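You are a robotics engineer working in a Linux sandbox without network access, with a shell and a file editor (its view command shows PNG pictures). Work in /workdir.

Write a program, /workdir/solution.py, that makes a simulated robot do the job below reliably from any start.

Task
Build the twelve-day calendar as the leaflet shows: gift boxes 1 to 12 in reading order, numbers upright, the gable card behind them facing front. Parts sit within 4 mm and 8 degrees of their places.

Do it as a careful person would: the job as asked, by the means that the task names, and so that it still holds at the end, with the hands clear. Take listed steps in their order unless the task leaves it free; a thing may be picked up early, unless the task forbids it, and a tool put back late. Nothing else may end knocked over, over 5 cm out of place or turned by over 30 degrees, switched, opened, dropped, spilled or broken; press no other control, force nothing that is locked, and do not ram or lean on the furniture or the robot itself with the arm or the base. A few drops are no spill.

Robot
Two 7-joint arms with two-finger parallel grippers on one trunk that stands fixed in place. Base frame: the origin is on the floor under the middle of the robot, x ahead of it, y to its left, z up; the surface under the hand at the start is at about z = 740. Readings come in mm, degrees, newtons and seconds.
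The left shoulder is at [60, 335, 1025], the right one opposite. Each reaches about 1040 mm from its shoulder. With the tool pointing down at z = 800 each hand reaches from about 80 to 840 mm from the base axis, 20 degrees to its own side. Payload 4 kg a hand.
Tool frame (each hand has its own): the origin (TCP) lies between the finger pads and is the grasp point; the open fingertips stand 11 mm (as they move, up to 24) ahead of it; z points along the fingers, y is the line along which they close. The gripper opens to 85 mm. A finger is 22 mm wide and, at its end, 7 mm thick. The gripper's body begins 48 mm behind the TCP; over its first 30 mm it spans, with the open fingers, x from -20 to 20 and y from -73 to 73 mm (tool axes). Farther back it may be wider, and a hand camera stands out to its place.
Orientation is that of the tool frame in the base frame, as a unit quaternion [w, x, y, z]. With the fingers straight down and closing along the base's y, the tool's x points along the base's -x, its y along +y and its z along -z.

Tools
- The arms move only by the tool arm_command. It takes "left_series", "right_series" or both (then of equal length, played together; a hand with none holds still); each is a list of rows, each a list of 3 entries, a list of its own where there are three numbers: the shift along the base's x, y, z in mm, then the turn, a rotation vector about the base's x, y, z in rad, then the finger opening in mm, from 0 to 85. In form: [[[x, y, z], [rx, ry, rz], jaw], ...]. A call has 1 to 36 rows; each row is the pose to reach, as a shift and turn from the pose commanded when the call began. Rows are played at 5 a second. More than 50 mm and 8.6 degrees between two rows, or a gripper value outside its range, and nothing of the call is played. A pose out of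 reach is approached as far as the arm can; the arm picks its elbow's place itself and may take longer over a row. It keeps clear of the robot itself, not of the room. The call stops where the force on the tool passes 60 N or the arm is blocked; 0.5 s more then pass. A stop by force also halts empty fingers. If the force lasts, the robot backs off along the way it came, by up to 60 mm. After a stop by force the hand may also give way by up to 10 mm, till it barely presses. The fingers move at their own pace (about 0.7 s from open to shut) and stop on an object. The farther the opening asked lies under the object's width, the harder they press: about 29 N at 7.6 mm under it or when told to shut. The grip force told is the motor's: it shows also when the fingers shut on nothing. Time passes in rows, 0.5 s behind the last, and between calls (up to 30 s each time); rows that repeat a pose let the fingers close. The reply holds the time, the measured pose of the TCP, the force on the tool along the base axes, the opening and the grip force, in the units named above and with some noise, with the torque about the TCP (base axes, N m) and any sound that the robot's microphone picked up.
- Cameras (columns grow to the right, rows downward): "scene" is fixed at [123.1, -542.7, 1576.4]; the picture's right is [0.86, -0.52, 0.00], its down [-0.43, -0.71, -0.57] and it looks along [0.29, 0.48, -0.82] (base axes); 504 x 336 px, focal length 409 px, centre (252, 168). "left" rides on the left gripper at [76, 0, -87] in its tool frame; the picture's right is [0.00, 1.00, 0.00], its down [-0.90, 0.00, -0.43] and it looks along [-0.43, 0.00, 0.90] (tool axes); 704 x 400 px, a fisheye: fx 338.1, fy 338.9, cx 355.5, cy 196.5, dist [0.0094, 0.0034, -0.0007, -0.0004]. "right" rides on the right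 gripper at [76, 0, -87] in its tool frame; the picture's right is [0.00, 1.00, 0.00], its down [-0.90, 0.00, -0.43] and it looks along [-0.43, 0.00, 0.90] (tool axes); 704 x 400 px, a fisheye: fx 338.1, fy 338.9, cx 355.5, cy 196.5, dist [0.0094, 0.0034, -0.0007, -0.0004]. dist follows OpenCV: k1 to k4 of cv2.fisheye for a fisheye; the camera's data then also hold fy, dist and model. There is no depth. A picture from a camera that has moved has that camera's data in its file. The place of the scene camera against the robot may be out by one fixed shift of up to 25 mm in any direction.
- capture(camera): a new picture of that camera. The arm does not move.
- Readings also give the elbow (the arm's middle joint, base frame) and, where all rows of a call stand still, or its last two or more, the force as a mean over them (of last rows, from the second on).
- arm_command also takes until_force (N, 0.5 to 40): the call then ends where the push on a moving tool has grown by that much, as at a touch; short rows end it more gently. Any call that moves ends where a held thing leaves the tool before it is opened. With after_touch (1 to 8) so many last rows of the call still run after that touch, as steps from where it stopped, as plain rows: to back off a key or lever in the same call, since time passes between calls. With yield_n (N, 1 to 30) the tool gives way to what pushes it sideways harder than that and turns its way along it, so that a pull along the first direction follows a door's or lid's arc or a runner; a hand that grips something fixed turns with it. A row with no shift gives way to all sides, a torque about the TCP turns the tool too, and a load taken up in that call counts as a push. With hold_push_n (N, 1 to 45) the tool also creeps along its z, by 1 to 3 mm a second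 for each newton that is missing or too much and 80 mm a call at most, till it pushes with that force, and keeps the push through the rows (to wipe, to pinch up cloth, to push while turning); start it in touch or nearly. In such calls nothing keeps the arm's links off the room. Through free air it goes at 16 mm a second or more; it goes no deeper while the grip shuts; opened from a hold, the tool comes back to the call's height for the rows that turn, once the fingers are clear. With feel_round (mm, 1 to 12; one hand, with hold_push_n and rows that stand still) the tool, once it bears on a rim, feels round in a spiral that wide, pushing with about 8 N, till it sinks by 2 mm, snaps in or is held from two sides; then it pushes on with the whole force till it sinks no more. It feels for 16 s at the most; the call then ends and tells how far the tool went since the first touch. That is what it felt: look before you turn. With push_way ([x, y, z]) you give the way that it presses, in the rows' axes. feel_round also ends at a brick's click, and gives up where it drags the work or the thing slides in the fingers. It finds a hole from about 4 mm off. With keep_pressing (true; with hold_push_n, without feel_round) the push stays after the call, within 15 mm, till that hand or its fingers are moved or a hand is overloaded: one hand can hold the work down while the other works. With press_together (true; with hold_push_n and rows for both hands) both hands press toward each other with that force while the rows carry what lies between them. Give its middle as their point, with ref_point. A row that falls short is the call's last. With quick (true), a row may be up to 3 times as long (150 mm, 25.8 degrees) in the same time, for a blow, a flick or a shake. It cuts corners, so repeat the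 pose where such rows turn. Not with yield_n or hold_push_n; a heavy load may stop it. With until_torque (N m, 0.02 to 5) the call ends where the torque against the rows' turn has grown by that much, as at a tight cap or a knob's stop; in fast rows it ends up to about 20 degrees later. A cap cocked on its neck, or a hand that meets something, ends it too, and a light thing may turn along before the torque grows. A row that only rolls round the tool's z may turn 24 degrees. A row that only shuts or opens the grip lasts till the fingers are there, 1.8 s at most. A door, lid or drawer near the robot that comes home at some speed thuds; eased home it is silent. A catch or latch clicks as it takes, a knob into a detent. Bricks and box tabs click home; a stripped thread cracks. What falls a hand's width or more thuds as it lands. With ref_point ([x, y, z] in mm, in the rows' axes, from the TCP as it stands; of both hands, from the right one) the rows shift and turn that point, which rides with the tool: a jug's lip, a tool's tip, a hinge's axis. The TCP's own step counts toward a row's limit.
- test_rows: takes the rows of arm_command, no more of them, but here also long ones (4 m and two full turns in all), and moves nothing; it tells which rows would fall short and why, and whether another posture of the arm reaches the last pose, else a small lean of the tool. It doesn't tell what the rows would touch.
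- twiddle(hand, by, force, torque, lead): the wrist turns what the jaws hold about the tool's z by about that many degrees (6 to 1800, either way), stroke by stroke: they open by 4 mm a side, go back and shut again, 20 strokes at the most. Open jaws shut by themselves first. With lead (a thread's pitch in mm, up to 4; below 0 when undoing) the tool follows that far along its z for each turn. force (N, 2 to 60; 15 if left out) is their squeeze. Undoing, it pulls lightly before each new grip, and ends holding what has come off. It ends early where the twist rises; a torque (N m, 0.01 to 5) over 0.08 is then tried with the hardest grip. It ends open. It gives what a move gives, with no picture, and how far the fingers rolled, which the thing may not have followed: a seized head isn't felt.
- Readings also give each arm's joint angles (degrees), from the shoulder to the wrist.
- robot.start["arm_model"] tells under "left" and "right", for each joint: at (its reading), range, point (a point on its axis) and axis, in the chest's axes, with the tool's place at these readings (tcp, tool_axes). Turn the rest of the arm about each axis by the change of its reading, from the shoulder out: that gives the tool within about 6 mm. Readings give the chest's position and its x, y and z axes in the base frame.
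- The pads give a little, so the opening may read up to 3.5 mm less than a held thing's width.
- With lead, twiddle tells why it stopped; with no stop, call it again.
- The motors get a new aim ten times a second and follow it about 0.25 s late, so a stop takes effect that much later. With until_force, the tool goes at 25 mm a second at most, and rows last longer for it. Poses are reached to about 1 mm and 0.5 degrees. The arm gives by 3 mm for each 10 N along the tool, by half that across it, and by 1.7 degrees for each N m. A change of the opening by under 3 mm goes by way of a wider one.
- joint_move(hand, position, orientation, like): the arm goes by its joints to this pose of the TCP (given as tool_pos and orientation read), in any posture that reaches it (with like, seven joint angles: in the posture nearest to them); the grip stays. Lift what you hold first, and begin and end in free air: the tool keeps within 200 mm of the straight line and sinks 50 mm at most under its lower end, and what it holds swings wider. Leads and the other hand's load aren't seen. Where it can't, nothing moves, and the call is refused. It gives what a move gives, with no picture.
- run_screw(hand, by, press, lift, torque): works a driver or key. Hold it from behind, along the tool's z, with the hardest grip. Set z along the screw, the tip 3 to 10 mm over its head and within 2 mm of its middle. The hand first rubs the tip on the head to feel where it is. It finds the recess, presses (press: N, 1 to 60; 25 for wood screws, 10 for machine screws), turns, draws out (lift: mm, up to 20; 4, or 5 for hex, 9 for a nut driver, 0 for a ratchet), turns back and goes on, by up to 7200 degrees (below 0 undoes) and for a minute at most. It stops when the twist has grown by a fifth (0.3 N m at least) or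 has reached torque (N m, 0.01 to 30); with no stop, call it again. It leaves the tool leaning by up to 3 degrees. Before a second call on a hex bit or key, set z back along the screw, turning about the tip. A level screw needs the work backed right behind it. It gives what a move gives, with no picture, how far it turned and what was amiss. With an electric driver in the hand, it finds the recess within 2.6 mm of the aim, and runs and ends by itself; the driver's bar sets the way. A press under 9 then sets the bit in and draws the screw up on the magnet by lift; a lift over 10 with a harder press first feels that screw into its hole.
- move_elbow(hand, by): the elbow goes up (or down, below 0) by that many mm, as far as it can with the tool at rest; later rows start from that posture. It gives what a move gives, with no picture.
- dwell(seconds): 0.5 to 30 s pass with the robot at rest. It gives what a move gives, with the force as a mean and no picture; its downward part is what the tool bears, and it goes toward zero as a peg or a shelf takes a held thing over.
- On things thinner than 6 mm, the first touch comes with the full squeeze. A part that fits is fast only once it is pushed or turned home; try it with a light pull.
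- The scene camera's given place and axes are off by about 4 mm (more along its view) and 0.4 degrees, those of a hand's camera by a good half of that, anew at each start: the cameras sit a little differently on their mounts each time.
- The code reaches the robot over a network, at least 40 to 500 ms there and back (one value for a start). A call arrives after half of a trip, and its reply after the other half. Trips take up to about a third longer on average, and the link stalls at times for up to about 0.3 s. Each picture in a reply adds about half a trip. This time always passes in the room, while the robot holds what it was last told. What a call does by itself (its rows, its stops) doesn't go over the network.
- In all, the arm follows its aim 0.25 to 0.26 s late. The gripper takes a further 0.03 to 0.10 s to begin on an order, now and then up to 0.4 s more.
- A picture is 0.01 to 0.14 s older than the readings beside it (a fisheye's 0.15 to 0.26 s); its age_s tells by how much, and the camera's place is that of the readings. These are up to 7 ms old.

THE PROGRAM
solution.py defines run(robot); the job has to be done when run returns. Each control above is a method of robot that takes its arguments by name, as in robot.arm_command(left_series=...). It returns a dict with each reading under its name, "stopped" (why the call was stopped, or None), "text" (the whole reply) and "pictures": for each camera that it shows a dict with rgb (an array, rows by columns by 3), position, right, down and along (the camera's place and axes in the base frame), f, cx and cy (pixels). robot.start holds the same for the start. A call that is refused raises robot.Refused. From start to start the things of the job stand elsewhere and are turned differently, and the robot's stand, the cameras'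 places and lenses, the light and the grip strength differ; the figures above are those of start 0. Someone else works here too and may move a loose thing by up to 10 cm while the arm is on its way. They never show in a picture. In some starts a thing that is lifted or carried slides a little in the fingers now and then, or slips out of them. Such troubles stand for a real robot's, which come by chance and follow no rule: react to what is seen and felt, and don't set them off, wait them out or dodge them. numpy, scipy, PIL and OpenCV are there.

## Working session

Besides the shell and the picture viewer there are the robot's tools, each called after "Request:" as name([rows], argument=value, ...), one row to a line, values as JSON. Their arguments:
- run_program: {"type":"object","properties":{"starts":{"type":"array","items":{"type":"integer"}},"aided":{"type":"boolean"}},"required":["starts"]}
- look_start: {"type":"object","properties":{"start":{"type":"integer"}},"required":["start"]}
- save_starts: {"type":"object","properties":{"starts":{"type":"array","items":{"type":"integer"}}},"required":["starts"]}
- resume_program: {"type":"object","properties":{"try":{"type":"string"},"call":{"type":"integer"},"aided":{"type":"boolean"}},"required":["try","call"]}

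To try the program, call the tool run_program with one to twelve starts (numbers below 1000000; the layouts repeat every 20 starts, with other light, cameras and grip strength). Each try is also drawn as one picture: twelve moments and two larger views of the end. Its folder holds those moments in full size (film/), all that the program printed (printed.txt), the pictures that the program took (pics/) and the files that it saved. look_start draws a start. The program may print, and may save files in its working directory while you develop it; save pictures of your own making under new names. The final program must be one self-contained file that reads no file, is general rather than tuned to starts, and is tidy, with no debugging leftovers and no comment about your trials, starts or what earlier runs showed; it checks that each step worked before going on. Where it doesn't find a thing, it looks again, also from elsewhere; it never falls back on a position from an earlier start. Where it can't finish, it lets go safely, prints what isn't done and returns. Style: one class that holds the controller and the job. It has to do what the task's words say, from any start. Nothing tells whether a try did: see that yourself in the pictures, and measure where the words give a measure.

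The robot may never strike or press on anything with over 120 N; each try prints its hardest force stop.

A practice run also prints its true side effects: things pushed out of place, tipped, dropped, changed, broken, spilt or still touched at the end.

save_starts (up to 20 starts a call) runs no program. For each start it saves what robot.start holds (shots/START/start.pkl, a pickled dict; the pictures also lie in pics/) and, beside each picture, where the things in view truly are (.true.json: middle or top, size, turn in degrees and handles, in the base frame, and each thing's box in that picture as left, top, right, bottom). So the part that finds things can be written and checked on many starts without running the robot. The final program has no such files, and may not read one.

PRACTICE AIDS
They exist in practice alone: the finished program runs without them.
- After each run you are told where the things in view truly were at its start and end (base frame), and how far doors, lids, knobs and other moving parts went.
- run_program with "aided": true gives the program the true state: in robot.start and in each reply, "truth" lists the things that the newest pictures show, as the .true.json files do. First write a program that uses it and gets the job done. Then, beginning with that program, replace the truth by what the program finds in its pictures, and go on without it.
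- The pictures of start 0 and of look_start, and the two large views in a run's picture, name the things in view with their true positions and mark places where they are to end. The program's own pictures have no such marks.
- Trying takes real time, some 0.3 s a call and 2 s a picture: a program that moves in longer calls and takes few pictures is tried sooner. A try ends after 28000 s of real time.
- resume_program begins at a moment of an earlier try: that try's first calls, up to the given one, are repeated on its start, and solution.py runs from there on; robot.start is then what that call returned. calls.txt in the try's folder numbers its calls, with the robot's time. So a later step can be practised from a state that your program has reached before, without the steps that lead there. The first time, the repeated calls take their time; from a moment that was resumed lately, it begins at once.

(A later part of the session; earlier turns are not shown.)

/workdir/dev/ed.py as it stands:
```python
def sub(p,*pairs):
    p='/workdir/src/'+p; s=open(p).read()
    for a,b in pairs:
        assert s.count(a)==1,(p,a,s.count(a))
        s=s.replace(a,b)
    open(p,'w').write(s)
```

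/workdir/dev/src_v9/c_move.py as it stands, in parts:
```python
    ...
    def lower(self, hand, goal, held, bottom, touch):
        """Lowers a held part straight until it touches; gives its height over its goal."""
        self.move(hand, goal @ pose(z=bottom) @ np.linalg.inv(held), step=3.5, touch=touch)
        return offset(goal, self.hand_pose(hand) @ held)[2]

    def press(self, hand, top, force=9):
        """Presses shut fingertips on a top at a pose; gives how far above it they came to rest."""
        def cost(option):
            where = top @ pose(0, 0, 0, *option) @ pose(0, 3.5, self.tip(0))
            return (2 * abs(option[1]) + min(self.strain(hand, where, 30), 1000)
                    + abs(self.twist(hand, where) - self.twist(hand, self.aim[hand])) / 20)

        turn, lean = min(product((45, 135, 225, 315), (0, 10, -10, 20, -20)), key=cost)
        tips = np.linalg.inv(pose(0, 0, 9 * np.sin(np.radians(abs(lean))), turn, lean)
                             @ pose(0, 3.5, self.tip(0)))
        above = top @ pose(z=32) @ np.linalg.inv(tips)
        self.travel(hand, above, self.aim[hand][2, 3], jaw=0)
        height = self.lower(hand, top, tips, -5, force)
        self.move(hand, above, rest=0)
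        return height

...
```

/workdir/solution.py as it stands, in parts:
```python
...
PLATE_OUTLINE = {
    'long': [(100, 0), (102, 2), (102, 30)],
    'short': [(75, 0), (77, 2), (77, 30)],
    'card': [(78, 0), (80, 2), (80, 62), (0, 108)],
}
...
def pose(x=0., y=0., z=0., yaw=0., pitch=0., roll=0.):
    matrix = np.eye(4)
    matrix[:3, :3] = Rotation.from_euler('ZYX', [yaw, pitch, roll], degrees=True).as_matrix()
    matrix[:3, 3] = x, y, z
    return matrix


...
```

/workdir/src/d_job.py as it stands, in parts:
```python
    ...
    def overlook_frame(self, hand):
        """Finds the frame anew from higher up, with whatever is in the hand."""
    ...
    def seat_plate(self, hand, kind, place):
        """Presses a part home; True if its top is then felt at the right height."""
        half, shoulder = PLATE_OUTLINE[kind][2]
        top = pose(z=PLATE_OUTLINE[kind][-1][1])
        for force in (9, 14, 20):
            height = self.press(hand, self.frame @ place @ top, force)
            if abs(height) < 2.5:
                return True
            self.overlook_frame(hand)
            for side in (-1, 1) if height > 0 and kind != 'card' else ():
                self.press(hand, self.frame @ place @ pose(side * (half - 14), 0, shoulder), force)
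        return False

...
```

```bash
cd /workdir; grep -n "self.press(" src/*.py; sed -n '/def put_box/,$p' src/d_job.py; cd dev; python3 - <<'E'
from ed import sub
sub('d_job.py',('''        top = pose(z=PLATE_OUTLINE[kind][-1][1])
        for force in (9, 14, 20):
''','''        top = pose(z=PLATE_OUTLINE[kind][-1][1])
        lowest = -4.5 if kind == 'card' else -2.5  # The fingertips may rest beside the card's peak.
        for force in (9, 14, 20):
'''),("            if abs(height) < 2.5:\n                return True\n            self.overlook_frame(hand)","            if lowest < height < 2.5:\n                return True\n            self.overlook_frame(hand)"))
sub('c_move.py',("height = self.lower(hand, top, tips, -5, force)","height = self.lower(hand, top, tips, -7, force)"))
E
cd ..; cat src/*.py > solution.py; python3 -m py_compile solution.py; awk 'length>100' solution.py; python3 -m pyflakes solution.py 2>/dev/null; diff <(cat dev/src_v9/*.py) solution.py | tail -22
```

```text
src/d_job.py:294:            height = self.press(hand, self.frame @ place @ top, force)
src/d_job.py:299:                self.press(hand, self.frame @ place @ pose(side * (half - 14), 0, shoulder), force)
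    def put_box(self, number, hand, held, spot):
        """Sets a held box into its cell, or onto a spot; False if it has to be picked anew."""
        for radius in (1.2, 2.2, 3):
            held = self.aim_box(number, hand, held, spot)
            if held is None:
                return False
            if spot is None:
                placed_well = self.enter_cell(number, hand, held, radius)
            else:
                placed_well = self.lower(hand, spot, held, -2, 4) < 5
            if placed_well or not self.load:
                self.release(hand, 52, 20)
                return True
            self.move(hand, pose(z=30) @ self.aim[hand], step=10)
        self.put_down()
        return False

    def confirm_box(self, number, hand, grip):
        """Looks whether a box that was let go sits in its cell."""
        goal = self.frame @ self.cell(number)
        self.move(hand, goal @ pose(z=BOX_HOVER) @ grip, jaw=62)
        for view in self.glances(hand, goal[:3, 3]):
            bare = copy.deepcopy(view)
            self.hide(bare, placed(goal, BOX_ABOVE_RIM), 3)
            self.track_frame(bare)
            if self.count_seated(view, number):
                return True
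        return False

    def set_box(self, number):
        """Brings a box into its cell, by way of a free spot where no single grip reaches."""
        for _ in range(10):
            if number not in self.boxes:
                self.search_box(number)
            if number in self.seated:
                return
            source, goal, spot = self.boxes[number], self.frame @ self.cell(number), None
            options = self.box_options(number, source, goal, True)
            if not options:
                spot = self.stopover(number)
                if spot is None:
                    break
                options = self.box_options(number, source, spot, False)
            _, hand, grip = options[0]
            held = self.pick_box(number, hand, grip)
            if held is None:
                continue
            if not self.put_box(number, hand, held, spot):
                self.boxes[number] = self.hand_pose(hand)
            elif spot is not None:
                self.boxes[number] = spot
                continue
            elif self.confirm_box(number, hand, grip):
                return
            self.search_box(number)
        raise RuntimeError(f'box {number} could not be set in')

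>         self.move(hand, pose(z=25) @ self.aim[hand], step=10, rest=0)
>         seen = self.aim_plate(hand, kind, held, bed)
>         if seen is None:
>             return held
>         rest = self.frame @ bed @ pose(z=BOX_HEIGHT if kind == 'card' else DEPTH)
>         height = self.lower(hand, rest, seen, -12, 6)
>         if self.state['stopped'] and height < 9:
>             self.set_jaw(hand, 6.5)
>             self.set_jaw(hand, 0)
>             seen = seen @ pose(z=-height)
>         self.move(hand, pose(z=20) @ self.aim[hand], step=10, rest=0)
>         return seen
1178c1185
<         for radius in (2, 2.5, 3, 3.5, 3.5):
---
>         for radius in (2, 2.5, 3, 2.5, 3):
1201a1209
>         lowest = -4.5 if kind == 'card' else -2.5  # The fingertips may rest beside the card's peak.
1204c1212
<             if abs(height) < 2.5:
---
>             if lowest < height < 2.5:
```

```bash
cd /workdir; cp -r src dev/src_v10; cmp <(cat src/*.py) solution.py && echo clean
```

```text
clean
```

Request:
run_program(starts=[136,137,138,139,140,141,142,143,144,145,146,147])

```text
start 136: the program ran to its end; ended at 718 s after 355 calls; force stops 0; side effects: none; picture: runs/043_start136/film.png
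truly, at the start (base frame, mm): calendar frame middle [631.0, 7.0, 764.0], turned 80.0 degrees; long divider middle [607.0, 251.0, 773.0], turned -91.0 degrees; long divider middle [657.0, 250.0, 773.0], turned -91.0 degrees; short divider middle [457.0, 253.0, 773.0], turned -91.0 degrees; short divider middle [507.0, 253.0, 773.0], turned -91.0 degrees; short divider middle [557.0, 252.0, 773.0], turned -91.0 degrees; gable card middle [707.0, 250.0, 812.0], turned -91.0 degrees; gift box middle [689.0, -260.0, 769.0], turned -96.0 degrees; gift box middle [528.0, -338.0, 769.0], turned -91.0 degrees; gift box middle [440.0, -45.0, 769.0], turned 49.0 degrees; gift box middle [602.0, -253.0, 769.0], turned 83.0 degrees; gift box middle [445.0, -201.0, 769.0], turned -87.0 degrees; gift box middle [521.0, -161.0, 769.0], turned -69.0 degrees; gift box middle [688.0, -340.0, 769.0], turned -178.0 degrees; gift box middle [607.0, -352.0, 769.0], turned 179.0 degrees; gift box middle [529.0, -258.0, 769.0], turned -89.0 degrees
truly, at the end (base frame, mm): calendar frame middle [632.0, 6.0, 764.0], turned 81.0 degrees; long divider middle [613.0, 9.0, 767.0], turned -99.0 degrees; long divider middle [662.0, 1.0, 767.0], turned -99.0 degrees; short divider middle [645.0, 54.0, 767.0], turned 171.0 degrees; short divider middle [638.0, 5.0, 767.0], turned 171.0 degrees; short divider middle [630.0, -43.0, 767.0], turned 171.0 degrees; gable card middle [555.0, 19.0, 806.0], turned 81.0 degrees; gift box middle [578.0, -59.0, 775.0], turned 81.0 degrees; gift box middle [585.0, -11.0, 775.0], turned 81.0 degrees; gift box middle [593.0, 37.0, 775.0], turned 81.0 degrees; gift box middle [601.0, 86.0, 775.0], turned 81.0 degrees; gift box middle [625.0, -68.0, 775.0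], turned 79.0 degrees; gift box middle [633.0, -19.0, 775.0], turned 81.0 degrees; gift box middle [641.0, 30.0, 775.0], turned 82.0 degrees; gift box middle [648.0, 78.0, 775.0], turned 81.0 degrees; gift box middle [674.0, -75.0, 775.0], turned 80.0 degrees
The calendar is built.

start 137: the program ran to its end; ended at 630 s after 355 calls; force stops 0; side effects: none; picture: runs/043_start137/film.png
truly, at the start (base frame, mm): calendar frame middle [527.0, 160.0, 764.0], turned 165.0 degrees; long divider middle [500.0, 394.0, 773.0], turned -89.0 degrees; long divider middle [550.0, 395.0, 773.0], turned -89.0 degrees; short divider middle [350.0, 390.0, 773.0], turned -89.0 degrees; short divider middle [400.0, 391.0, 773.0], turned -89.0 degrees; short divider middle [450.0, 393.0, 773.0], turned -89.0 degrees; gable card middle [600.0, 396.0, 812.0], turned -89.0 degrees; gift box middle [601.0, -114.0, 769.0], turned -94.0 degrees; gift box middle [443.0, -198.0, 769.0], turned -89.0 degrees; gift box middle [334.0, 14.0, 769.0], turned 118.0 degrees; gift box middle [505.0, -132.0, 769.0], turned 24.0 degrees; gift box middle [355.0, -65.0, 769.0], turned -85.0 degrees; gift box middle [440.0, -38.0, 769.0], turned -91.0 degrees; gift box middle [603.0, -194.0, 769.0], turned -176.0 degrees; gift box middle [523.0, -196.0, 769.0], turned -92.0 degrees; gift box middle [433.0, -136.0, 769.0], turned 75.0 degrees
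truly, at the end (base frame, mm): calendar frame middle [526.0, 162.0, 764.0], turned 165.0 degrees; long divider middle [521.0, 144.0, 767.0], turned 166.0 degrees; long divider middle [534.0, 191.0, 767.0], turned 165.0 degrees; short divider middle [480.0, 180.0, 767.0], turned -104.0 degrees; short divider middle [527.0, 168.0, 767.0], turned -105.0 degrees; short divider middle [575.0, 156.0, 767.0], turned -105.0 degrees; gable card middle [507.0, 88.0, 806.0], turned 166.0 degrees; gift box middle [586.0, 102.0, 775.0], turned 165.0 degrees; gift box middle [540.0, 114.0, 775.0], turned 166.0 degrees; gift box middle [491.0, 127.0, 775.0], turned 166.0 degrees; gift box middle [445.0, 140.0, 775.0], turned 166.0 degrees; gift box middle [599.0, 148.0, 775.0], turned 166.0 degrees; gift box middle [551.0, 162.0, 775.0], turned 164.0 degrees; gift box middle [503.0, 174.0, 775.0], turned 168.0 degrees; gift box middle [455.0, 186.0, 775.0], turned 165.0 degrees; gift box middle [612.0, 197.0, 775.0], turned 165.0 degrees
Trouble: a part has slipped out of the fingers.
The calendar is built.

start 138: the program ran to its end; ended at 656 s after 349 calls; force stops 0; side effects: none; picture: runs/043_start138/film.png
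truly, at the start (base frame, mm): calendar frame middle [536.0, 11.0, 764.0], turned -171.0 degrees; long divider middle [504.0, 234.0, 773.0], turned -89.0 degrees; long divider middle [553.0, 236.0, 773.0], turned -89.0 degrees; short divider middle [354.0, 231.0, 773.0], turned -89.0 degrees; short divider middle [404.0, 232.0, 773.0], turned -89.0 degrees; short divider middle [454.0, 233.0, 773.0], turned -89.0 degrees; gable card middle [603.0, 237.0, 812.0], turned -89.0 degrees; gift box middle [605.0, -273.0, 769.0], turned -94.0 degrees; gift box middle [447.0, -357.0, 769.0], turned -89.0 degrees; gift box middle [366.0, -155.0, 769.0], turned 89.0 degrees; gift box middle [535.0, -262.0, 769.0], turned -55.0 degrees; gift box middle [359.0, -224.0, 769.0], turned -85.0 degrees; gift box middle [444.0, -197.0, 769.0], turned -91.0 degrees; gift box middle [607.0, -353.0, 769.0], turned -176.0 degrees; gift box middle [527.0, -355.0, 769.0], turned -92.0 degrees; gift box middle [445.0, -277.0, 769.0], turned -87.0 degrees
truly, at the end (base frame, mm): calendar frame middle [538.0, 11.0, 764.0], turned -171.0 degrees; long divider middle [541.0, -6.0, 767.0], turned -171.0 degrees; long divider middle [533.0, 42.0, 767.0], turned -171.0 degrees; short divider middle [488.0, 10.0, 767.0], turned -81.0 degrees; short divider middle [537.0, 17.0, 767.0], turned -81.0 degrees; short divider middle [585.0, 25.0, 767.0], turned -81.0 degrees; gable card middle [549.0, -65.0, 806.0], turned -171.0 degrees; gift box middle [618.0, -18.0, 775.0], turned -171.0 degrees; gift box middle [569.0, -27.0, 775.0], turned -171.0 degrees; gift box middle [520.0, -34.0, 775.0], turned -171.0 degrees; gift box middle [473.0, -43.0, 775.0], turned -170.0 degrees; gift box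 middle [608.0, 29.0, 775.0], turned -171.0 degrees; gift box middle [562.0, 21.0, 775.0], turned -171.0 degrees; gift box middle [514.0, 14.0, 775.0], turned -170.0 degrees; gift box middle [464.0, 6.0, 775.0], turned -172.0 degrees; gift box middle [603.0, 79.0, 775.0], turned -171.0 degrees
The calendar is built.

start 139: the program ran to its end; ended at 587 s after 336 calls; force stops 0; side effects: none; picture: runs/043_start139/film.png
truly, at the start (base frame, mm): calendar frame middle [531.0, -20.0, 764.0], turned -91.0 degrees; long divider middle [517.0, 235.0, 773.0], turned -91.0 degrees; long divider middle [567.0, 235.0, 773.0], turned -91.0 degrees; short divider middle [367.0, 237.0, 773.0], turned -91.0 degrees; short divider middle [417.0, 236.0, 773.0], turned -91.0 degrees; short divider middle [467.0, 236.0, 773.0], turned -91.0 degrees; gable card middle [617.0, 234.0, 812.0], turned -91.0 degrees; gift box middle [602.0, -276.0, 769.0], turned -96.0 degrees; gift box middle [442.0, -354.0, 769.0], turned -91.0 degrees; gift box middle [347.0, -154.0, 769.0], turned 17.0 degrees; gift box middle [522.0, -275.0, 769.0], turned -92.0 degrees; gift box middle [358.0, -218.0, 769.0], turned -87.0 degrees; gift box middle [423.0, -185.0, 769.0], turned -22.0 degrees; gift box middle [584.0, -344.0, 769.0], turned -4.0 degrees; gift box middle [522.0, -355.0, 769.0], turned -94.0 degrees; gift box middle [442.0, -274.0, 769.0], turned -89.0 degrees
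truly, at the end (base frame, mm): calendar frame middle [530.0, -19.0, 764.0], turned -90.0 degrees; long divider middle [549.0, -19.0, 767.0], turned -90.0 degrees; long divider middle [499.0, -19.0, 767.0], turned -90.0 degrees; short divider middle [524.0, -68.0, 767.0], turned 180.0 degrees; short divider middle [524.0, -19.0, 767.0], turned 180.0 degrees; short divider middle [524.0, 29.0, 767.0], turned 180.0 degrees; gable card middle [607.0, -19.0, 806.0], turned -90.0 degrees; gift box middle [574.0, 55.0, 775.0], turned -90.0 degrees; gift box middle [573.0, 6.0, 775.0], turned -90.0 degrees; gift box middle [574.0, -44.0, 775.0], turned -90.0 degrees; gift box middle [573.0, -93.0, 775.0], turned -90.0 degrees; gift box middle [524.0, 55.0, 775.0], turned -90.0 degrees; gift box middle [523.0, 6.0, 775.0], turned -91.0 degrees; gift box middle [524.0, -44.0, 775.0], turned -90.0 degrees; gift box middle [524.0, -93.0, 775.0], turned -91.0 degrees; gift box middle [475.0, 55.0, 775.0], turned -90.0 degrees
The calendar is built.

start 140: the program ran to its end; ended at 644 s after 336 calls; force stops 0; side effects: none; picture: runs/043_start140/film.png
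truly, at the start (base frame, mm): calendar frame middle [521.0, -61.0, 764.0], turned -89.0 degrees; long divider middle [500.0, 194.0, 773.0], turned -89.0 degrees; long divider middle [550.0, 195.0, 773.0], turned -89.0 degrees; short divider middle [350.0, 191.0, 773.0], turned -89.0 degrees; short divider middle [400.0, 192.0, 773.0], turned -89.0 degrees; short divider middle [450.0, 193.0, 773.0], turned -89.0 degrees; gable card middle [600.0, 195.0, 812.0], turned -89.0 degrees; gift box middle [599.0, -315.0, 769.0], turned -94.0 degrees; gift box middle [440.0, -397.0, 769.0], turned -89.0 degrees; gift box middle [367.0, -113.0, 769.0], turned 91.0 degrees; gift box middle [519.0, -316.0, 769.0], turned -90.0 degrees; gift box middle [353.0, -264.0, 769.0], turned -85.0 degrees; gift box middle [438.0, -237.0, 769.0], turned -91.0 degrees; gift box middle [600.0, -395.0, 769.0], turned -176.0 degrees; gift box middle [520.0, -396.0, 769.0], turned -92.0 degrees; gift box middle [439.0, -317.0, 769.0], turned -87.0 degrees
truly, at the end (base frame, mm): calendar frame middle [520.0, -60.0, 764.0], turned -89.0 degrees; long divider middle [538.0, -60.0, 767.0], turned -89.0 degrees; long divider middle [489.0, -61.0, 767.0], turned -89.0 degrees; short divider middle [514.0, -109.0, 767.0], turned 1.0 degrees; short divider middle [514.0, -60.0, 767.0], turned -179.0 degrees; short divider middle [513.0, -12.0, 767.0], turned -179.0 degrees; gable card middle [597.0, -59.0, 806.0], turned -89.0 degrees; gift box middle [561.0, 14.0, 775.0], turned -89.0 degrees; gift box middle [562.0, -36.0, 775.0], turned -89.0 degrees; gift box middle [563.0, -84.0, 775.0], turned -89.0 degrees; gift box middle [565.0, -133.0, 775.0], turned -88.0 degrees; gift box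 middle [511.0, 13.0, 775.0], turned -89.0 degrees; gift box middle [513.0, -35.0, 775.0], turned -89.0 degrees; gift box middle [514.0, -85.0, 775.0], turned -88.0 degrees; gift box middle [516.0, -134.0, 775.0], turned -87.0 degrees; gift box middle [464.0, 13.0, 775.0], turned -88.0 degrees
The calendar is built.

start 141: the program ran to its end; ended at 690 s after 372 calls; force stops 0; side effects: none; picture: runs/043_start141/film.png
truly, at the start (base frame, mm): calendar frame middle [636.0, 125.0, 764.0], turned -89.0 degrees; long divider middle [615.0, 380.0, 773.0], turned -89.0 degrees; long divider middle [665.0, 381.0, 773.0], turned -89.0 degrees; short divider middle [465.0, 378.0, 773.0], turned -89.0 degrees; short divider middle [515.0, 378.0, 773.0], turned -89.0 degrees; short divider middle [565.0, 379.0, 773.0], turned -89.0 degrees; gable card middle [715.0, 382.0, 812.0], turned -89.0 degrees; gift box middle [727.0, -117.0, 769.0], turned 178.0 degrees; gift box middle [556.0, -211.0, 769.0], turned -89.0 degrees; gift box middle [466.0, 62.0, 769.0], turned 6.0 degrees; gift box middle [634.0, -130.0, 769.0], turned -90.0 degrees; gift box middle [485.0, -77.0, 769.0], turned 155.0 degrees; gift box middle [553.0, -51.0, 769.0], turned -91.0 degrees; gift box middle [716.0, -208.0, 769.0], turned -176.0 degrees; gift box middle [636.0, -210.0, 769.0], turned -92.0 degrees; gift box middle [554.0, -131.0, 769.0], turned -87.0 degrees
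truly, at the end (base frame, mm): calendar frame middle [634.0, 124.0, 764.0], turned -89.0 degrees; long divider middle [652.0, 125.0, 767.0], turned -89.0 degrees; long divider middle [603.0, 124.0, 767.0], turned -89.0 degrees; short divider middle [629.0, 76.0, 767.0], turned -179.0 degrees; short divider middle [628.0, 124.0, 767.0], turned -179.0 degrees; short divider middle [627.0, 173.0, 767.0], turned -179.0 degrees; gable card middle [710.0, 126.0, 806.0], turned -89.0 degrees; gift box middle [676.0, 197.0, 775.0], turned -89.0 degrees; gift box middle [676.0, 150.0, 775.0], turned -89.0 degrees; gift box middle [677.0, 101.0, 775.0], turned -89.0 degrees; gift box middle [677.0, 52.0, 775.0], turned -89.0 degrees; gift box middle [626.0, 197.0, 775.0], turned -89.0 degrees; gift box middle [628.0, 149.0, 775.0], turned -87.0 degrees; gift box middle [628.0, 99.0, 775.0], turned -91.0 degrees; gift box middle [630.0, 51.0, 775.0], turned -88.0 degrees; gift box middle [577.0, 197.0, 775.0], turned -89.0 degrees
The calendar is built.

start 142: the program ran to its end; ended at 770 s after 376 calls; force stops 0; side effects: none; picture: runs/043_start142/film.png
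truly, at the start (base frame, mm): calendar frame middle [623.0, 77.0, 764.0], turned -89.0 degrees; long divider middle [604.0, 331.0, 773.0], turned -89.0 degrees; long divider middle [654.0, 332.0, 773.0], turned -89.0 degrees; short divider middle [454.0, 330.0, 773.0], turned -89.0 degrees; short divider middle [504.0, 330.0, 773.0], turned -89.0 degrees; short divider middle [554.0, 331.0, 773.0], turned -89.0 degrees; gable card middle [704.0, 332.0, 812.0], turned -89.0 degrees; gift box middle [699.0, -178.0, 769.0], turned -94.0 degrees; gift box middle [541.0, -275.0, 769.0], turned -143.0 degrees; gift box middle [462.0, -6.0, 769.0], turned 62.0 degrees; gift box middle [619.0, -179.0, 769.0], turned -90.0 degrees; gift box middle [453.0, -125.0, 769.0], turned -85.0 degrees; gift box middle [538.0, -99.0, 769.0], turned -91.0 degrees; gift box middle [690.0, -256.0, 769.0], turned 24.0 degrees; gift box middle [620.0, -259.0, 769.0], turned -92.0 degrees; gift box middle [539.0, -179.0, 769.0], turned -87.0 degrees
truly, at the end (base frame, mm): calendar frame middle [622.0, 76.0, 764.0], turned -89.0 degrees; long divider middle [640.0, 76.0, 767.0], turned -89.0 degrees; long divider middle [592.0, 75.0, 767.0], turned -89.0 degrees; short divider middle [617.0, 27.0, 767.0], turned -179.0 degrees; short divider middle [616.0, 75.0, 767.0], turned -179.0 degrees; short divider middle [615.0, 125.0, 767.0], turned -179.0 degrees; gable card middle [699.0, 77.0, 806.0], turned -89.0 degrees; gift box middle [665.0, 149.0, 775.0], turned -89.0 degrees; gift box middle [664.0, 100.0, 775.0], turned -89.0 degrees; gift box middle [665.0, 52.0, 775.0], turned -89.0 degrees; gift box middle [666.0, 3.0, 775.0], turned -89.0 degrees; gift box middle [614.0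, 149.0, 775.0], turned -89.0 degrees; gift box middle [615.0, 100.0, 775.0], turned -88.0 degrees; gift box middle [617.0, 52.0, 775.0], turned -90.0 degrees; gift box middle [618.0, 2.0, 775.0], turned -89.0 degrees; gift box middle [566.0, 149.0, 775.0], turned -89.0 degrees
The calendar is built.

start 143: the program ran to its end; ended at 727 s after 353 calls; force stops 0; side effects: none; picture: runs/043_start143/film.png
truly, at the start (base frame, mm): calendar frame middle [561.0, -53.0, 764.0], turned 103.0 degrees; long divider middle [569.0, 189.0, 773.0], turned -93.0 degrees; long divider middle [619.0, 187.0, 773.0], turned -93.0 degrees; short divider middle [420.0, 196.0, 773.0], turned -93.0 degrees; short divider middle [470.0, 194.0, 773.0], turned -93.0 degrees; short divider middle [520.0, 191.0, 773.0], turned -93.0 degrees; gable card middle [669.0, 184.0, 812.0], turned -93.0 degrees; gift box middle [636.0, -325.0, 769.0], turned -98.0 degrees; gift box middle [472.0, -397.0, 769.0], turned -93.0 degrees; gift box middle [400.0, -119.0, 769.0], turned 2.0 degrees; gift box middle [571.0, -313.0, 769.0], turned 1.0 degrees; gift box middle [394.0, -258.0, 769.0], turned -89.0 degrees; gift box middle [480.0, -237.0, 769.0], turned -95.0 degrees; gift box middle [632.0, -405.0, 769.0], turned -180.0 degrees; gift box middle [557.0, -382.0, 769.0], turned 132.0 degrees; gift box middle [479.0, -298.0, 769.0], turned 70.0 degrees
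truly, at the end (base frame, mm): calendar frame middle [561.0, -56.0, 764.0], turned 102.0 degrees; long divider middle [542.0, -60.0, 767.0], turned -78.0 degrees; long divider middle [591.0, -50.0, 767.0], turned -78.0 degrees; short divider middle [556.0, -7.0, 767.0], turned -168.0 degrees; short divider middle [567.0, -55.0, 767.0], turned -168.0 degrees; short divider middle [577.0, -103.0, 767.0], turned -168.0 degrees; gable card middle [486.0, -72.0, 806.0], turned 102.0 degrees; gift box middle [534.0, -138.0, 775.0], turned 102.0 degrees; gift box middle [523.0, -89.0, 775.0], turned 102.0 degrees; gift box middle [513.0, -41.0, 775.0], turned 102.0 degrees; gift box middle [504.0, 7.0, 775.0], turned 103.0 degrees; gift box middle [582.0, -126.0, 775.0], turned 101.0 degrees; gift box middle [571.0, -80.0, 775.0], turned 103.0 degrees; gift box middle [561.0, -32.0, 775.0], turned 103.0 degrees; gift box middle [550.0, 16.0, 775.0], turned 102.0 degrees; gift box middle [629.0, -116.0, 775.0], turned 102.0 degrees
The calendar is built.

start 144: the program ran to its end; ended at 629 s after 346 calls; force stops 0; side effects: none; picture: runs/043_start144/film.png
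truly, at the start (base frame, mm): calendar frame middle [532.0, 9.0, 764.0], turned 164.0 degrees; long divider middle [517.0, 281.0, 773.0], turned -91.0 degrees; long divider middle [567.0, 281.0, 773.0], turned -91.0 degrees; short divider middle [367.0, 284.0, 773.0], turned -91.0 degrees; short divider middle [417.0, 283.0, 773.0], turned -91.0 degrees; short divider middle [467.0, 282.0, 773.0], turned -91.0 degrees; gable card middle [617.0, 280.0, 812.0], turned -91.0 degrees; gift box middle [600.0, -230.0, 769.0], turned -96.0 degrees; gift box middle [439.0, -308.0, 769.0], turned -91.0 degrees; gift box middle [369.0, -109.0, 769.0], turned 88.0 degrees; gift box middle [520.0, -229.0, 769.0], turned -92.0 degrees; gift box middle [356.0, -171.0, 769.0], turned -87.0 degrees; gift box middle [441.0, -148.0, 769.0], turned -93.0 degrees; gift box middle [599.0, -310.0, 769.0], turned -178.0 degrees; gift box middle [519.0, -309.0, 769.0], turned -94.0 degrees; gift box middle [440.0, -228.0, 769.0], turned -89.0 degrees
truly, at the end (base frame, mm): calendar frame middle [532.0, 11.0, 764.0], turned 165.0 degrees; long divider middle [527.0, -7.0, 767.0], turned 165.0 degrees; long divider middle [539.0, 40.0, 767.0], turned 165.0 degrees; short divider middle [486.0, 29.0, 767.0], turned -105.0 degrees; short divider middle [533.0, 16.0, 767.0], turned -105.0 degrees; short divider middle [580.0, 4.0, 767.0], turned -105.0 degrees; gable card middle [511.0, -63.0, 806.0], turned 165.0 degrees; gift box middle [591.0, -49.0, 775.0], turned 165.0 degrees; gift box middle [545.0, -37.0, 775.0], turned 165.0 degrees; gift box middle [496.0, -24.0, 775.0], turned 165.0 degrees; gift box middle [450.0, -11.0, 775.0], turned 165.0 degrees; gift box middle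 [603.0, -1.0, 775.0], turned 165.0 degrees; gift box middle [556.0, 10.0, 775.0], turned 167.0 degrees; gift box middle [510.0, 22.0, 775.0], turned 162.0 degrees; gift box middle [461.0, 36.0, 775.0], turned 166.0 degrees; gift box middle [616.0, 46.0, 775.0], turned 165.0 degrees
The calendar is built.

start 145: the program ran to its end; ended at 761 s after 351 calls; force stops 0; side effects: none; picture: runs/043_start145/film.png
truly, at the start (base frame, mm): calendar frame middle [583.0, -14.0, 764.0], turned -89.0 degrees; long divider middle [561.0, 241.0, 773.0], turned -89.0 degrees; long divider middle [611.0, 242.0, 773.0], turned -89.0 degrees; short divider middle [411.0, 237.0, 773.0], turned -89.0 degrees; short divider middle [461.0, 239.0, 773.0], turned -89.0 degrees; short divider middle [511.0, 240.0, 773.0], turned -89.0 degrees; gable card middle [661.0, 243.0, 812.0], turned -89.0 degrees; gift box middle [663.0, -267.0, 769.0], turned -94.0 degrees; gift box middle [505.0, -351.0, 769.0], turned -89.0 degrees; gift box middle [413.0, -78.0, 769.0], turned 6.0 degrees; gift box middle [568.0, -259.0, 769.0], turned -124.0 degrees; gift box middle [417.0, -218.0, 769.0], turned -85.0 degrees; gift box middle [501.0, -191.0, 769.0], turned -91.0 degrees; gift box middle [665.0, -347.0, 769.0], turned -176.0 degrees; gift box middle [585.0, -349.0, 769.0], turned -92.0 degrees; gift box middle [503.0, -271.0, 769.0], turned -87.0 degrees
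truly, at the end (base frame, mm): calendar frame middle [582.0, -14.0, 764.0], turned -88.0 degrees; long divider middle [600.0, -14.0, 767.0], turned -88.0 degrees; long divider middle [551.0, -15.0, 767.0], turned -88.0 degrees; short divider middle [577.0, -64.0, 767.0], turned -178.0 degrees; short divider middle [576.0, -15.0, 767.0], turned -178.0 degrees; short divider middle [574.0, 34.0, 767.0], turned -178.0 degrees; gable card middle [659.0, -12.0, 806.0], turned -88.0 degrees; gift box middle [622.0, 60.0, 775.0], turned -88.0 degrees; gift box middle [624.0, 11.0, 775.0], turned -88.0 degrees; gift box middle [626.0, -37.0, 775.0], turned -89.0 degrees; gift box middle [627.0, -87.0, 775.0], turned -88.0 degrees; gift box middle [574.0, 59.0, 775.0], turned -88.0 degrees; gift box middle [575.0, 10.0, 775.0], turned -85.0 degrees; gift box middle [577.0, -38.0, 775.0], turned -89.0 degrees; gift box middle [579.0, -89.0, 775.0], turned -88.0 degrees; gift box middle [526.0, 57.0, 775.0], turned -88.0 degrees
The calendar is built.

start 146: the program ran to its end; ended at 756 s after 357 calls; force stops 0; side effects: none; picture: runs/043_start146/film.png
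truly, at the start (base frame, mm): calendar frame middle [577.0, 68.0, 764.0], turned -91.0 degrees; long divider middle [567.0, 324.0, 773.0], turned -91.0 degrees; long divider middle [617.0, 322.0, 773.0], turned -91.0 degrees; short divider middle [417.0, 328.0, 773.0], turned -91.0 degrees; short divider middle [467.0, 326.0, 773.0], turned -91.0 degrees; short divider middle [517.0, 325.0, 773.0], turned -91.0 degrees; gable card middle [667.0, 321.0, 812.0], turned -91.0 degrees; gift box middle [644.0, -188.0, 769.0], turned -96.0 degrees; gift box middle [482.0, -264.0, 769.0], turned -91.0 degrees; gift box middle [402.0, -20.0, 769.0], turned 76.0 degrees; gift box middle [564.0, -186.0, 769.0], turned -92.0 degrees; gift box middle [401.0, -127.0, 769.0], turned -87.0 degrees; gift box middle [486.0, -104.0, 769.0], turned -93.0 degrees; gift box middle [642.0, -268.0, 769.0], turned -178.0 degrees; gift box middle [547.0, -253.0, 769.0], turned -54.0 degrees; gift box middle [484.0, -184.0, 769.0], turned -89.0 degrees
truly, at the end (base frame, mm): calendar frame middle [577.0, 67.0, 764.0], turned -92.0 degrees; long divider middle [595.0, 66.0, 767.0], turned -92.0 degrees; long divider middle [546.0, 68.0, 767.0], turned -92.0 degrees; short divider middle [569.0, 18.0, 767.0], turned 178.0 degrees; short divider middle [571.0, 67.0, 767.0], turned 178.0 degrees; short divider middle [572.0, 116.0, 767.0], turned 178.0 degrees; gable card middle [654.0, 65.0, 806.0], turned -92.0 degrees; gift box middle [621.0, 140.0, 775.0], turned -92.0 degrees; gift box middle [619.0, 91.0, 775.0], turned -92.0 degrees; gift box middle [619.0, 41.0, 775.0], turned -91.0 degrees; gift box middle [618.0, -9.0, 775.0], turned -91.0 degrees; gift box middle [573.0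, 141.0, 775.0], turned -92.0 degrees; gift box middle [572.0, 91.0, 775.0], turned -90.0 degrees; gift box middle [570.0, 42.0, 775.0], turned -92.0 degrees; gift box middle [569.0, -7.0, 775.0], turned -90.0 degrees; gift box middle [524.0, 142.0, 775.0], turned -92.0 degrees
Trouble: a part has slipped out of the fingers.
The calendar is built.

start 147: the program ran to its end; ended at 669 s after 355 calls; force stops 0; side effects: none; picture: runs/043_start147/film.png
truly, at the start (base frame, mm): calendar frame middle [577.0, -85.0, 764.0], turned -88.0 degrees; long divider middle [552.0, 170.0, 773.0], turned -88.0 degrees; long divider middle [602.0, 171.0, 773.0], turned -88.0 degrees; short divider middle [402.0, 165.0, 773.0], turned -88.0 degrees; short divider middle [452.0, 166.0, 773.0], turned -88.0 degrees; short divider middle [502.0, 168.0, 773.0], turned -88.0 degrees; gable card middle [652.0, 173.0, 812.0], turned -88.0 degrees; gift box middle [659.0, -337.0, 769.0], turned -93.0 degrees; gift box middle [502.0, -422.0, 769.0], turned -88.0 degrees; gift box middle [407.0, -185.0, 769.0], turned -19.0 degrees; gift box middle [579.0, -340.0, 769.0], turned -89.0 degrees; gift box middle [412.0, -290.0, 769.0], turned -84.0 degrees; gift box middle [496.0, -262.0, 769.0], turned -90.0 degrees; gift box middle [662.0, -417.0, 769.0], turned -175.0 degrees; gift box middle [582.0, -420.0, 769.0], turned -91.0 degrees; gift box middle [510.0, -340.0, 769.0], turned 87.0 degrees
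truly, at the end (base frame, mm): calendar frame middle [579.0, -82.0, 764.0], turned -87.0 degrees; long divider middle [598.0, -81.0, 767.0], turned -87.0 degrees; long divider middle [549.0, -84.0, 767.0], turned -87.0 degrees; short divider middle [576.0, -132.0, 767.0], turned 3.0 degrees; short divider middle [573.0, -83.0, 767.0], turned -177.0 degrees; short divider middle [571.0, -33.0, 767.0], turned -177.0 degrees; gable card middle [657.0, -79.0, 806.0], turned -87.0 degrees; gift box middle [619.0, -7.0, 775.0], turned -88.0 degrees; gift box middle [622.0, -55.0, 775.0], turned -87.0 degrees; gift box middle [625.0, -105.0, 775.0], turned -88.0 degrees; gift box middle [626.0, -153.0, 775.0], turned -87.0 degrees; gift box middle [569.0, -9.0, 775.0], turned -87.0 degrees; gift box middle [572.0, -57.0, 775.0], turned -89.0 degrees; gift box middle [575.0, -106.0, 775.0], turned -86.0 degrees; gift box middle [578.0, -156.0, 775.0], turned -88.0 degrees; gift box middle [522.0, -11.0, 775.0], turned -87.0 degrees
The calendar is built.
```

```bash
cd /workdir; cat > dev/fullpics.py <<'E'
import sys, glob, cv2, numpy as np
ds = sorted(glob.glob(sys.argv[1])); ims = []
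for d in ds:
    L = [l.split() for l in open(d + '/calls.txt')]
    caps = [int(l[0]) for l in L if l[-1] == 'capture']
    gaps = [b - a for a, b in zip(caps, caps[1:])]
    back = 1
    while gaps[-back] <= 4: back += 1
    ps = sorted((p for p in glob.glob(d + '/pics/*.png')), key=lambda s: int(s.split('/')[-1].split('_')[0]))
    im = cv2.imread(ps[-back])[:330, 130:580]
    im = cv2.resize(im, None, fx=1.05, fy=1.05, interpolation=cv2.INTER_CUBIC)
    cv2.putText(im, d.split('start')[-1], (5, 25), 0, .9, (0, 255, 255), 2)
    ims.append(im)
    if 'Trouble' in open(d + '/printed.txt').read(): print(d, gaps)
while len(ims) % 4: ims.append(ims[0] * 0)
cv2.imwrite('view/full.png', np.vstack([np.hstack(ims[k:k+4]) for k in range(0, len(ims), 4)]))
E
python3 dev/fullpics.py 'runs/043_*'
python3 - <<'E'
import numpy as np
# frame x,y,yaw ; then dividers (5), card, boxes 1-9 as x,y,yaw
R={136:[(632,6,81),(613,9,-99),(662,1,-99),(645,54,171),(638,5,171),(630,-43,171),(555,19,81),(578,-59,81),(585,-11,81),(593,37,81),(601,86,81),(625,-68,79),(633,-19,81),(641,30,82),(648,78,81),(674,-75,80)],
137:[(526,162,165),(521,144,166),(534,191,165),(480,180,-104),(527,168,-105),(575,156,-105),(507,88,166),(586,102,165),(540,114,166),(491,127,166),(445,140,166),(599,148,166),(551,162,164),(503,174,168),(455,186,165),(612,197,165)],
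138:[(538,11,-171),(541,-6,-171),(533,42,-171),(488,10,-81),(537,17,-81),(585,25,-81),(549,-65,-171),(618,-18,-171),(569,-27,-171),(520,-34,-171),(473,-43,-170),(608,29,-171),(562,21,-171),(514,14,-170),(464,6,-172),(603,79,-171)],
139:[(530,-19,-90),(549,-19,-90),(499,-19,-90),(524,-68,180),(524,-19,180),(524,29,180),(607,-19,-90),(574,55,-90),(573,6,-90),(574,-44,-90),(573,-93,-90),(524,55,-90),(523,6,-91),(524,-44,-90),(524,-93,-91),(475,55,-90)],
140:[(520,-60,-89),(538,-60,-89),(489,-61,-89),(514,-109,1),(514,-60,-179),(513,-12,-179),(597,-59,-89),(561,14,-89),(562,-36,-89),(563,-84,-89),(565,-133,-88),(511,13,-89),(513,-35,-89),(514,-85,-88),(516,-134,-87),(464,13,-88)],
141:[(634,124,-89),(652,125,-89),(603,124,-89),(629,76,-179),(628,124,-179),(627,173,-179),(710,126,-89),(676,197,-89),(676,150,-89),(677,101,-89),(677,52,-89),(626,197,-89),(628,149,-87),(628,99,-91),(630,51,-88),(577,197,-89)],
142:[(622,76,-89),(640,76,-89),(592,75,-89),(617,27,-179),(616,75,-179),(615,125,-179),(699,77,-89),(665,149,-89),(664,100,-89),(665,52,-89),(666,3,-89),(614,149,-89),(615,100,-88),(617,52,-90),(618,2,-89),(566,149,-89)],
143:[(561,-56,102),(542,-60,-78),(591,-50,-78),(556,-7,-168),(567,-55,-168),(577,-103,-168),(486,-72,102),(534,-138,102),(523,-89,102),(513,-41,102),(504,7,103),(582,-126,101),(571,-80,103),(561,-32,103),(550,16,102),(629,-116,102)],
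144:[(532,11,165),(527,-7,165),(539,40,165),(486,29,-105),(533,16,-105),(580,4,-105),(511,-63,165),(591,-49,165),(545,-37,165),(496,-24,165),(450,-11,165),(603,-1,165),(556,10,167),(510,22,162),(461,36,166),(616,46,165)],
145:[(582,-14,-88),(600,-14,-88),(551,-15,-88),(577,-64,-178),(576,-15,-178),(574,34,-178),(659,-12,-88),(622,60,-88),(624,11,-88),(626,-37,-89),(627,-87,-88),(574,59,-88),(575,10,-85),(577,-38,-89),(579,-89,-88),(526,57,-88)],
146:[(577,67,-92),(595,66,-92),(546,68,-92),(569,18,178),(571,67,178),(572,116,178),(654,65,-92),(621,140,-92),(619,91,-92),(619,41,-91),(618,-9,-91),(573,141,-92),(572,91,-90),(570,42,-92),(569,-7,-90),(524,142,-92)],
147:[(579,-82,-87),(598,-81,-87),(549,-84,-87),(576,-132,3),(573,-83,-177),(571,-33,-177),(657,-79,-87),(619,-7,-88),(622,-55,-87),(625,-105,-88),(626,-153,-87),(569,-9,-87),(572,-57,-89),(575,-106,-86),(578,-156,-88),(522,-11,-87)]}
P=[(0,18.5,0,180),(0,-30.5,0,180),(49,-6,90,180),(0,-6,90,180),(-49,-6,90,180),(0,77.5,0,360)]+[((k%4-1.5)*49,43-49*(k//4),0,360) for k in range(9)]
for s,(f,*T) in R.items():
    a=np.radians(f[2]); M=np.array([[np.cos(a),np.sin(a)],[-np.sin(a),np.cos(a)]])
    d=[np.linalg.norm(M@(np.array(t[:2])-f[:2])-p[:2]) for t,p in zip(T,P)]
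    y=[abs((t[2]-f[2]-p[2]+p[3]/2)%p[3]-p[3]/2) for t,p in zip(T,P)]
    print(s,'worst %.1f mm, %d deg'%(max(d),max(y)))
E
```

```text
runs/043_start137 [2, 4, 2, 3, 2, 4, 2, 3, 2, 2, 8, 10, 8, 10, 8, 10, 8, 10, 8, 10, 6, 7, 3, 6, 7, 3, 9, 2, 2, 6, 7, 3, 6, 7, 3, 6, 7, 3, 6, 7, 5, 6, 7, 3, 6, 7, 5, 6, 6, 7, 3, 6, 7, 3, 6, 7, 3, 6, 7, 3, 8, 9]
runs/043_start146 [2, 4, 2, 3, 2, 4, 2, 3, 2, 2, 8, 10, 8, 10, 8, 10, 8, 10, 8, 12, 6, 7, 3, 6, 7, 3, 6, 7, 3, 6, 7, 3, 6, 7, 3, 6, 7, 3, 6, 7, 3, 6, 7, 3, 11, 2, 4, 2, 6, 7, 3, 6, 7, 3, 6, 7, 3, 6, 7, 5, 8, 9, 2]
136 worst 1.5 mm, 2 deg
137 worst 1.8 mm, 3 deg
138 worst 2.4 mm, 1 deg
139 worst 1.1 mm, 1 deg
140 worst 1.8 mm, 2 deg
141 worst 1.6 mm, 2 deg
142 worst 1.8 mm, 1 deg
143 worst 2.0 mm, 1 deg
144 worst 2.0 mm, 3 deg
145 worst 1.6 mm, 3 deg
146 worst 2.1 mm, 2 deg
147 worst 1.9 mm, 2 deg
```

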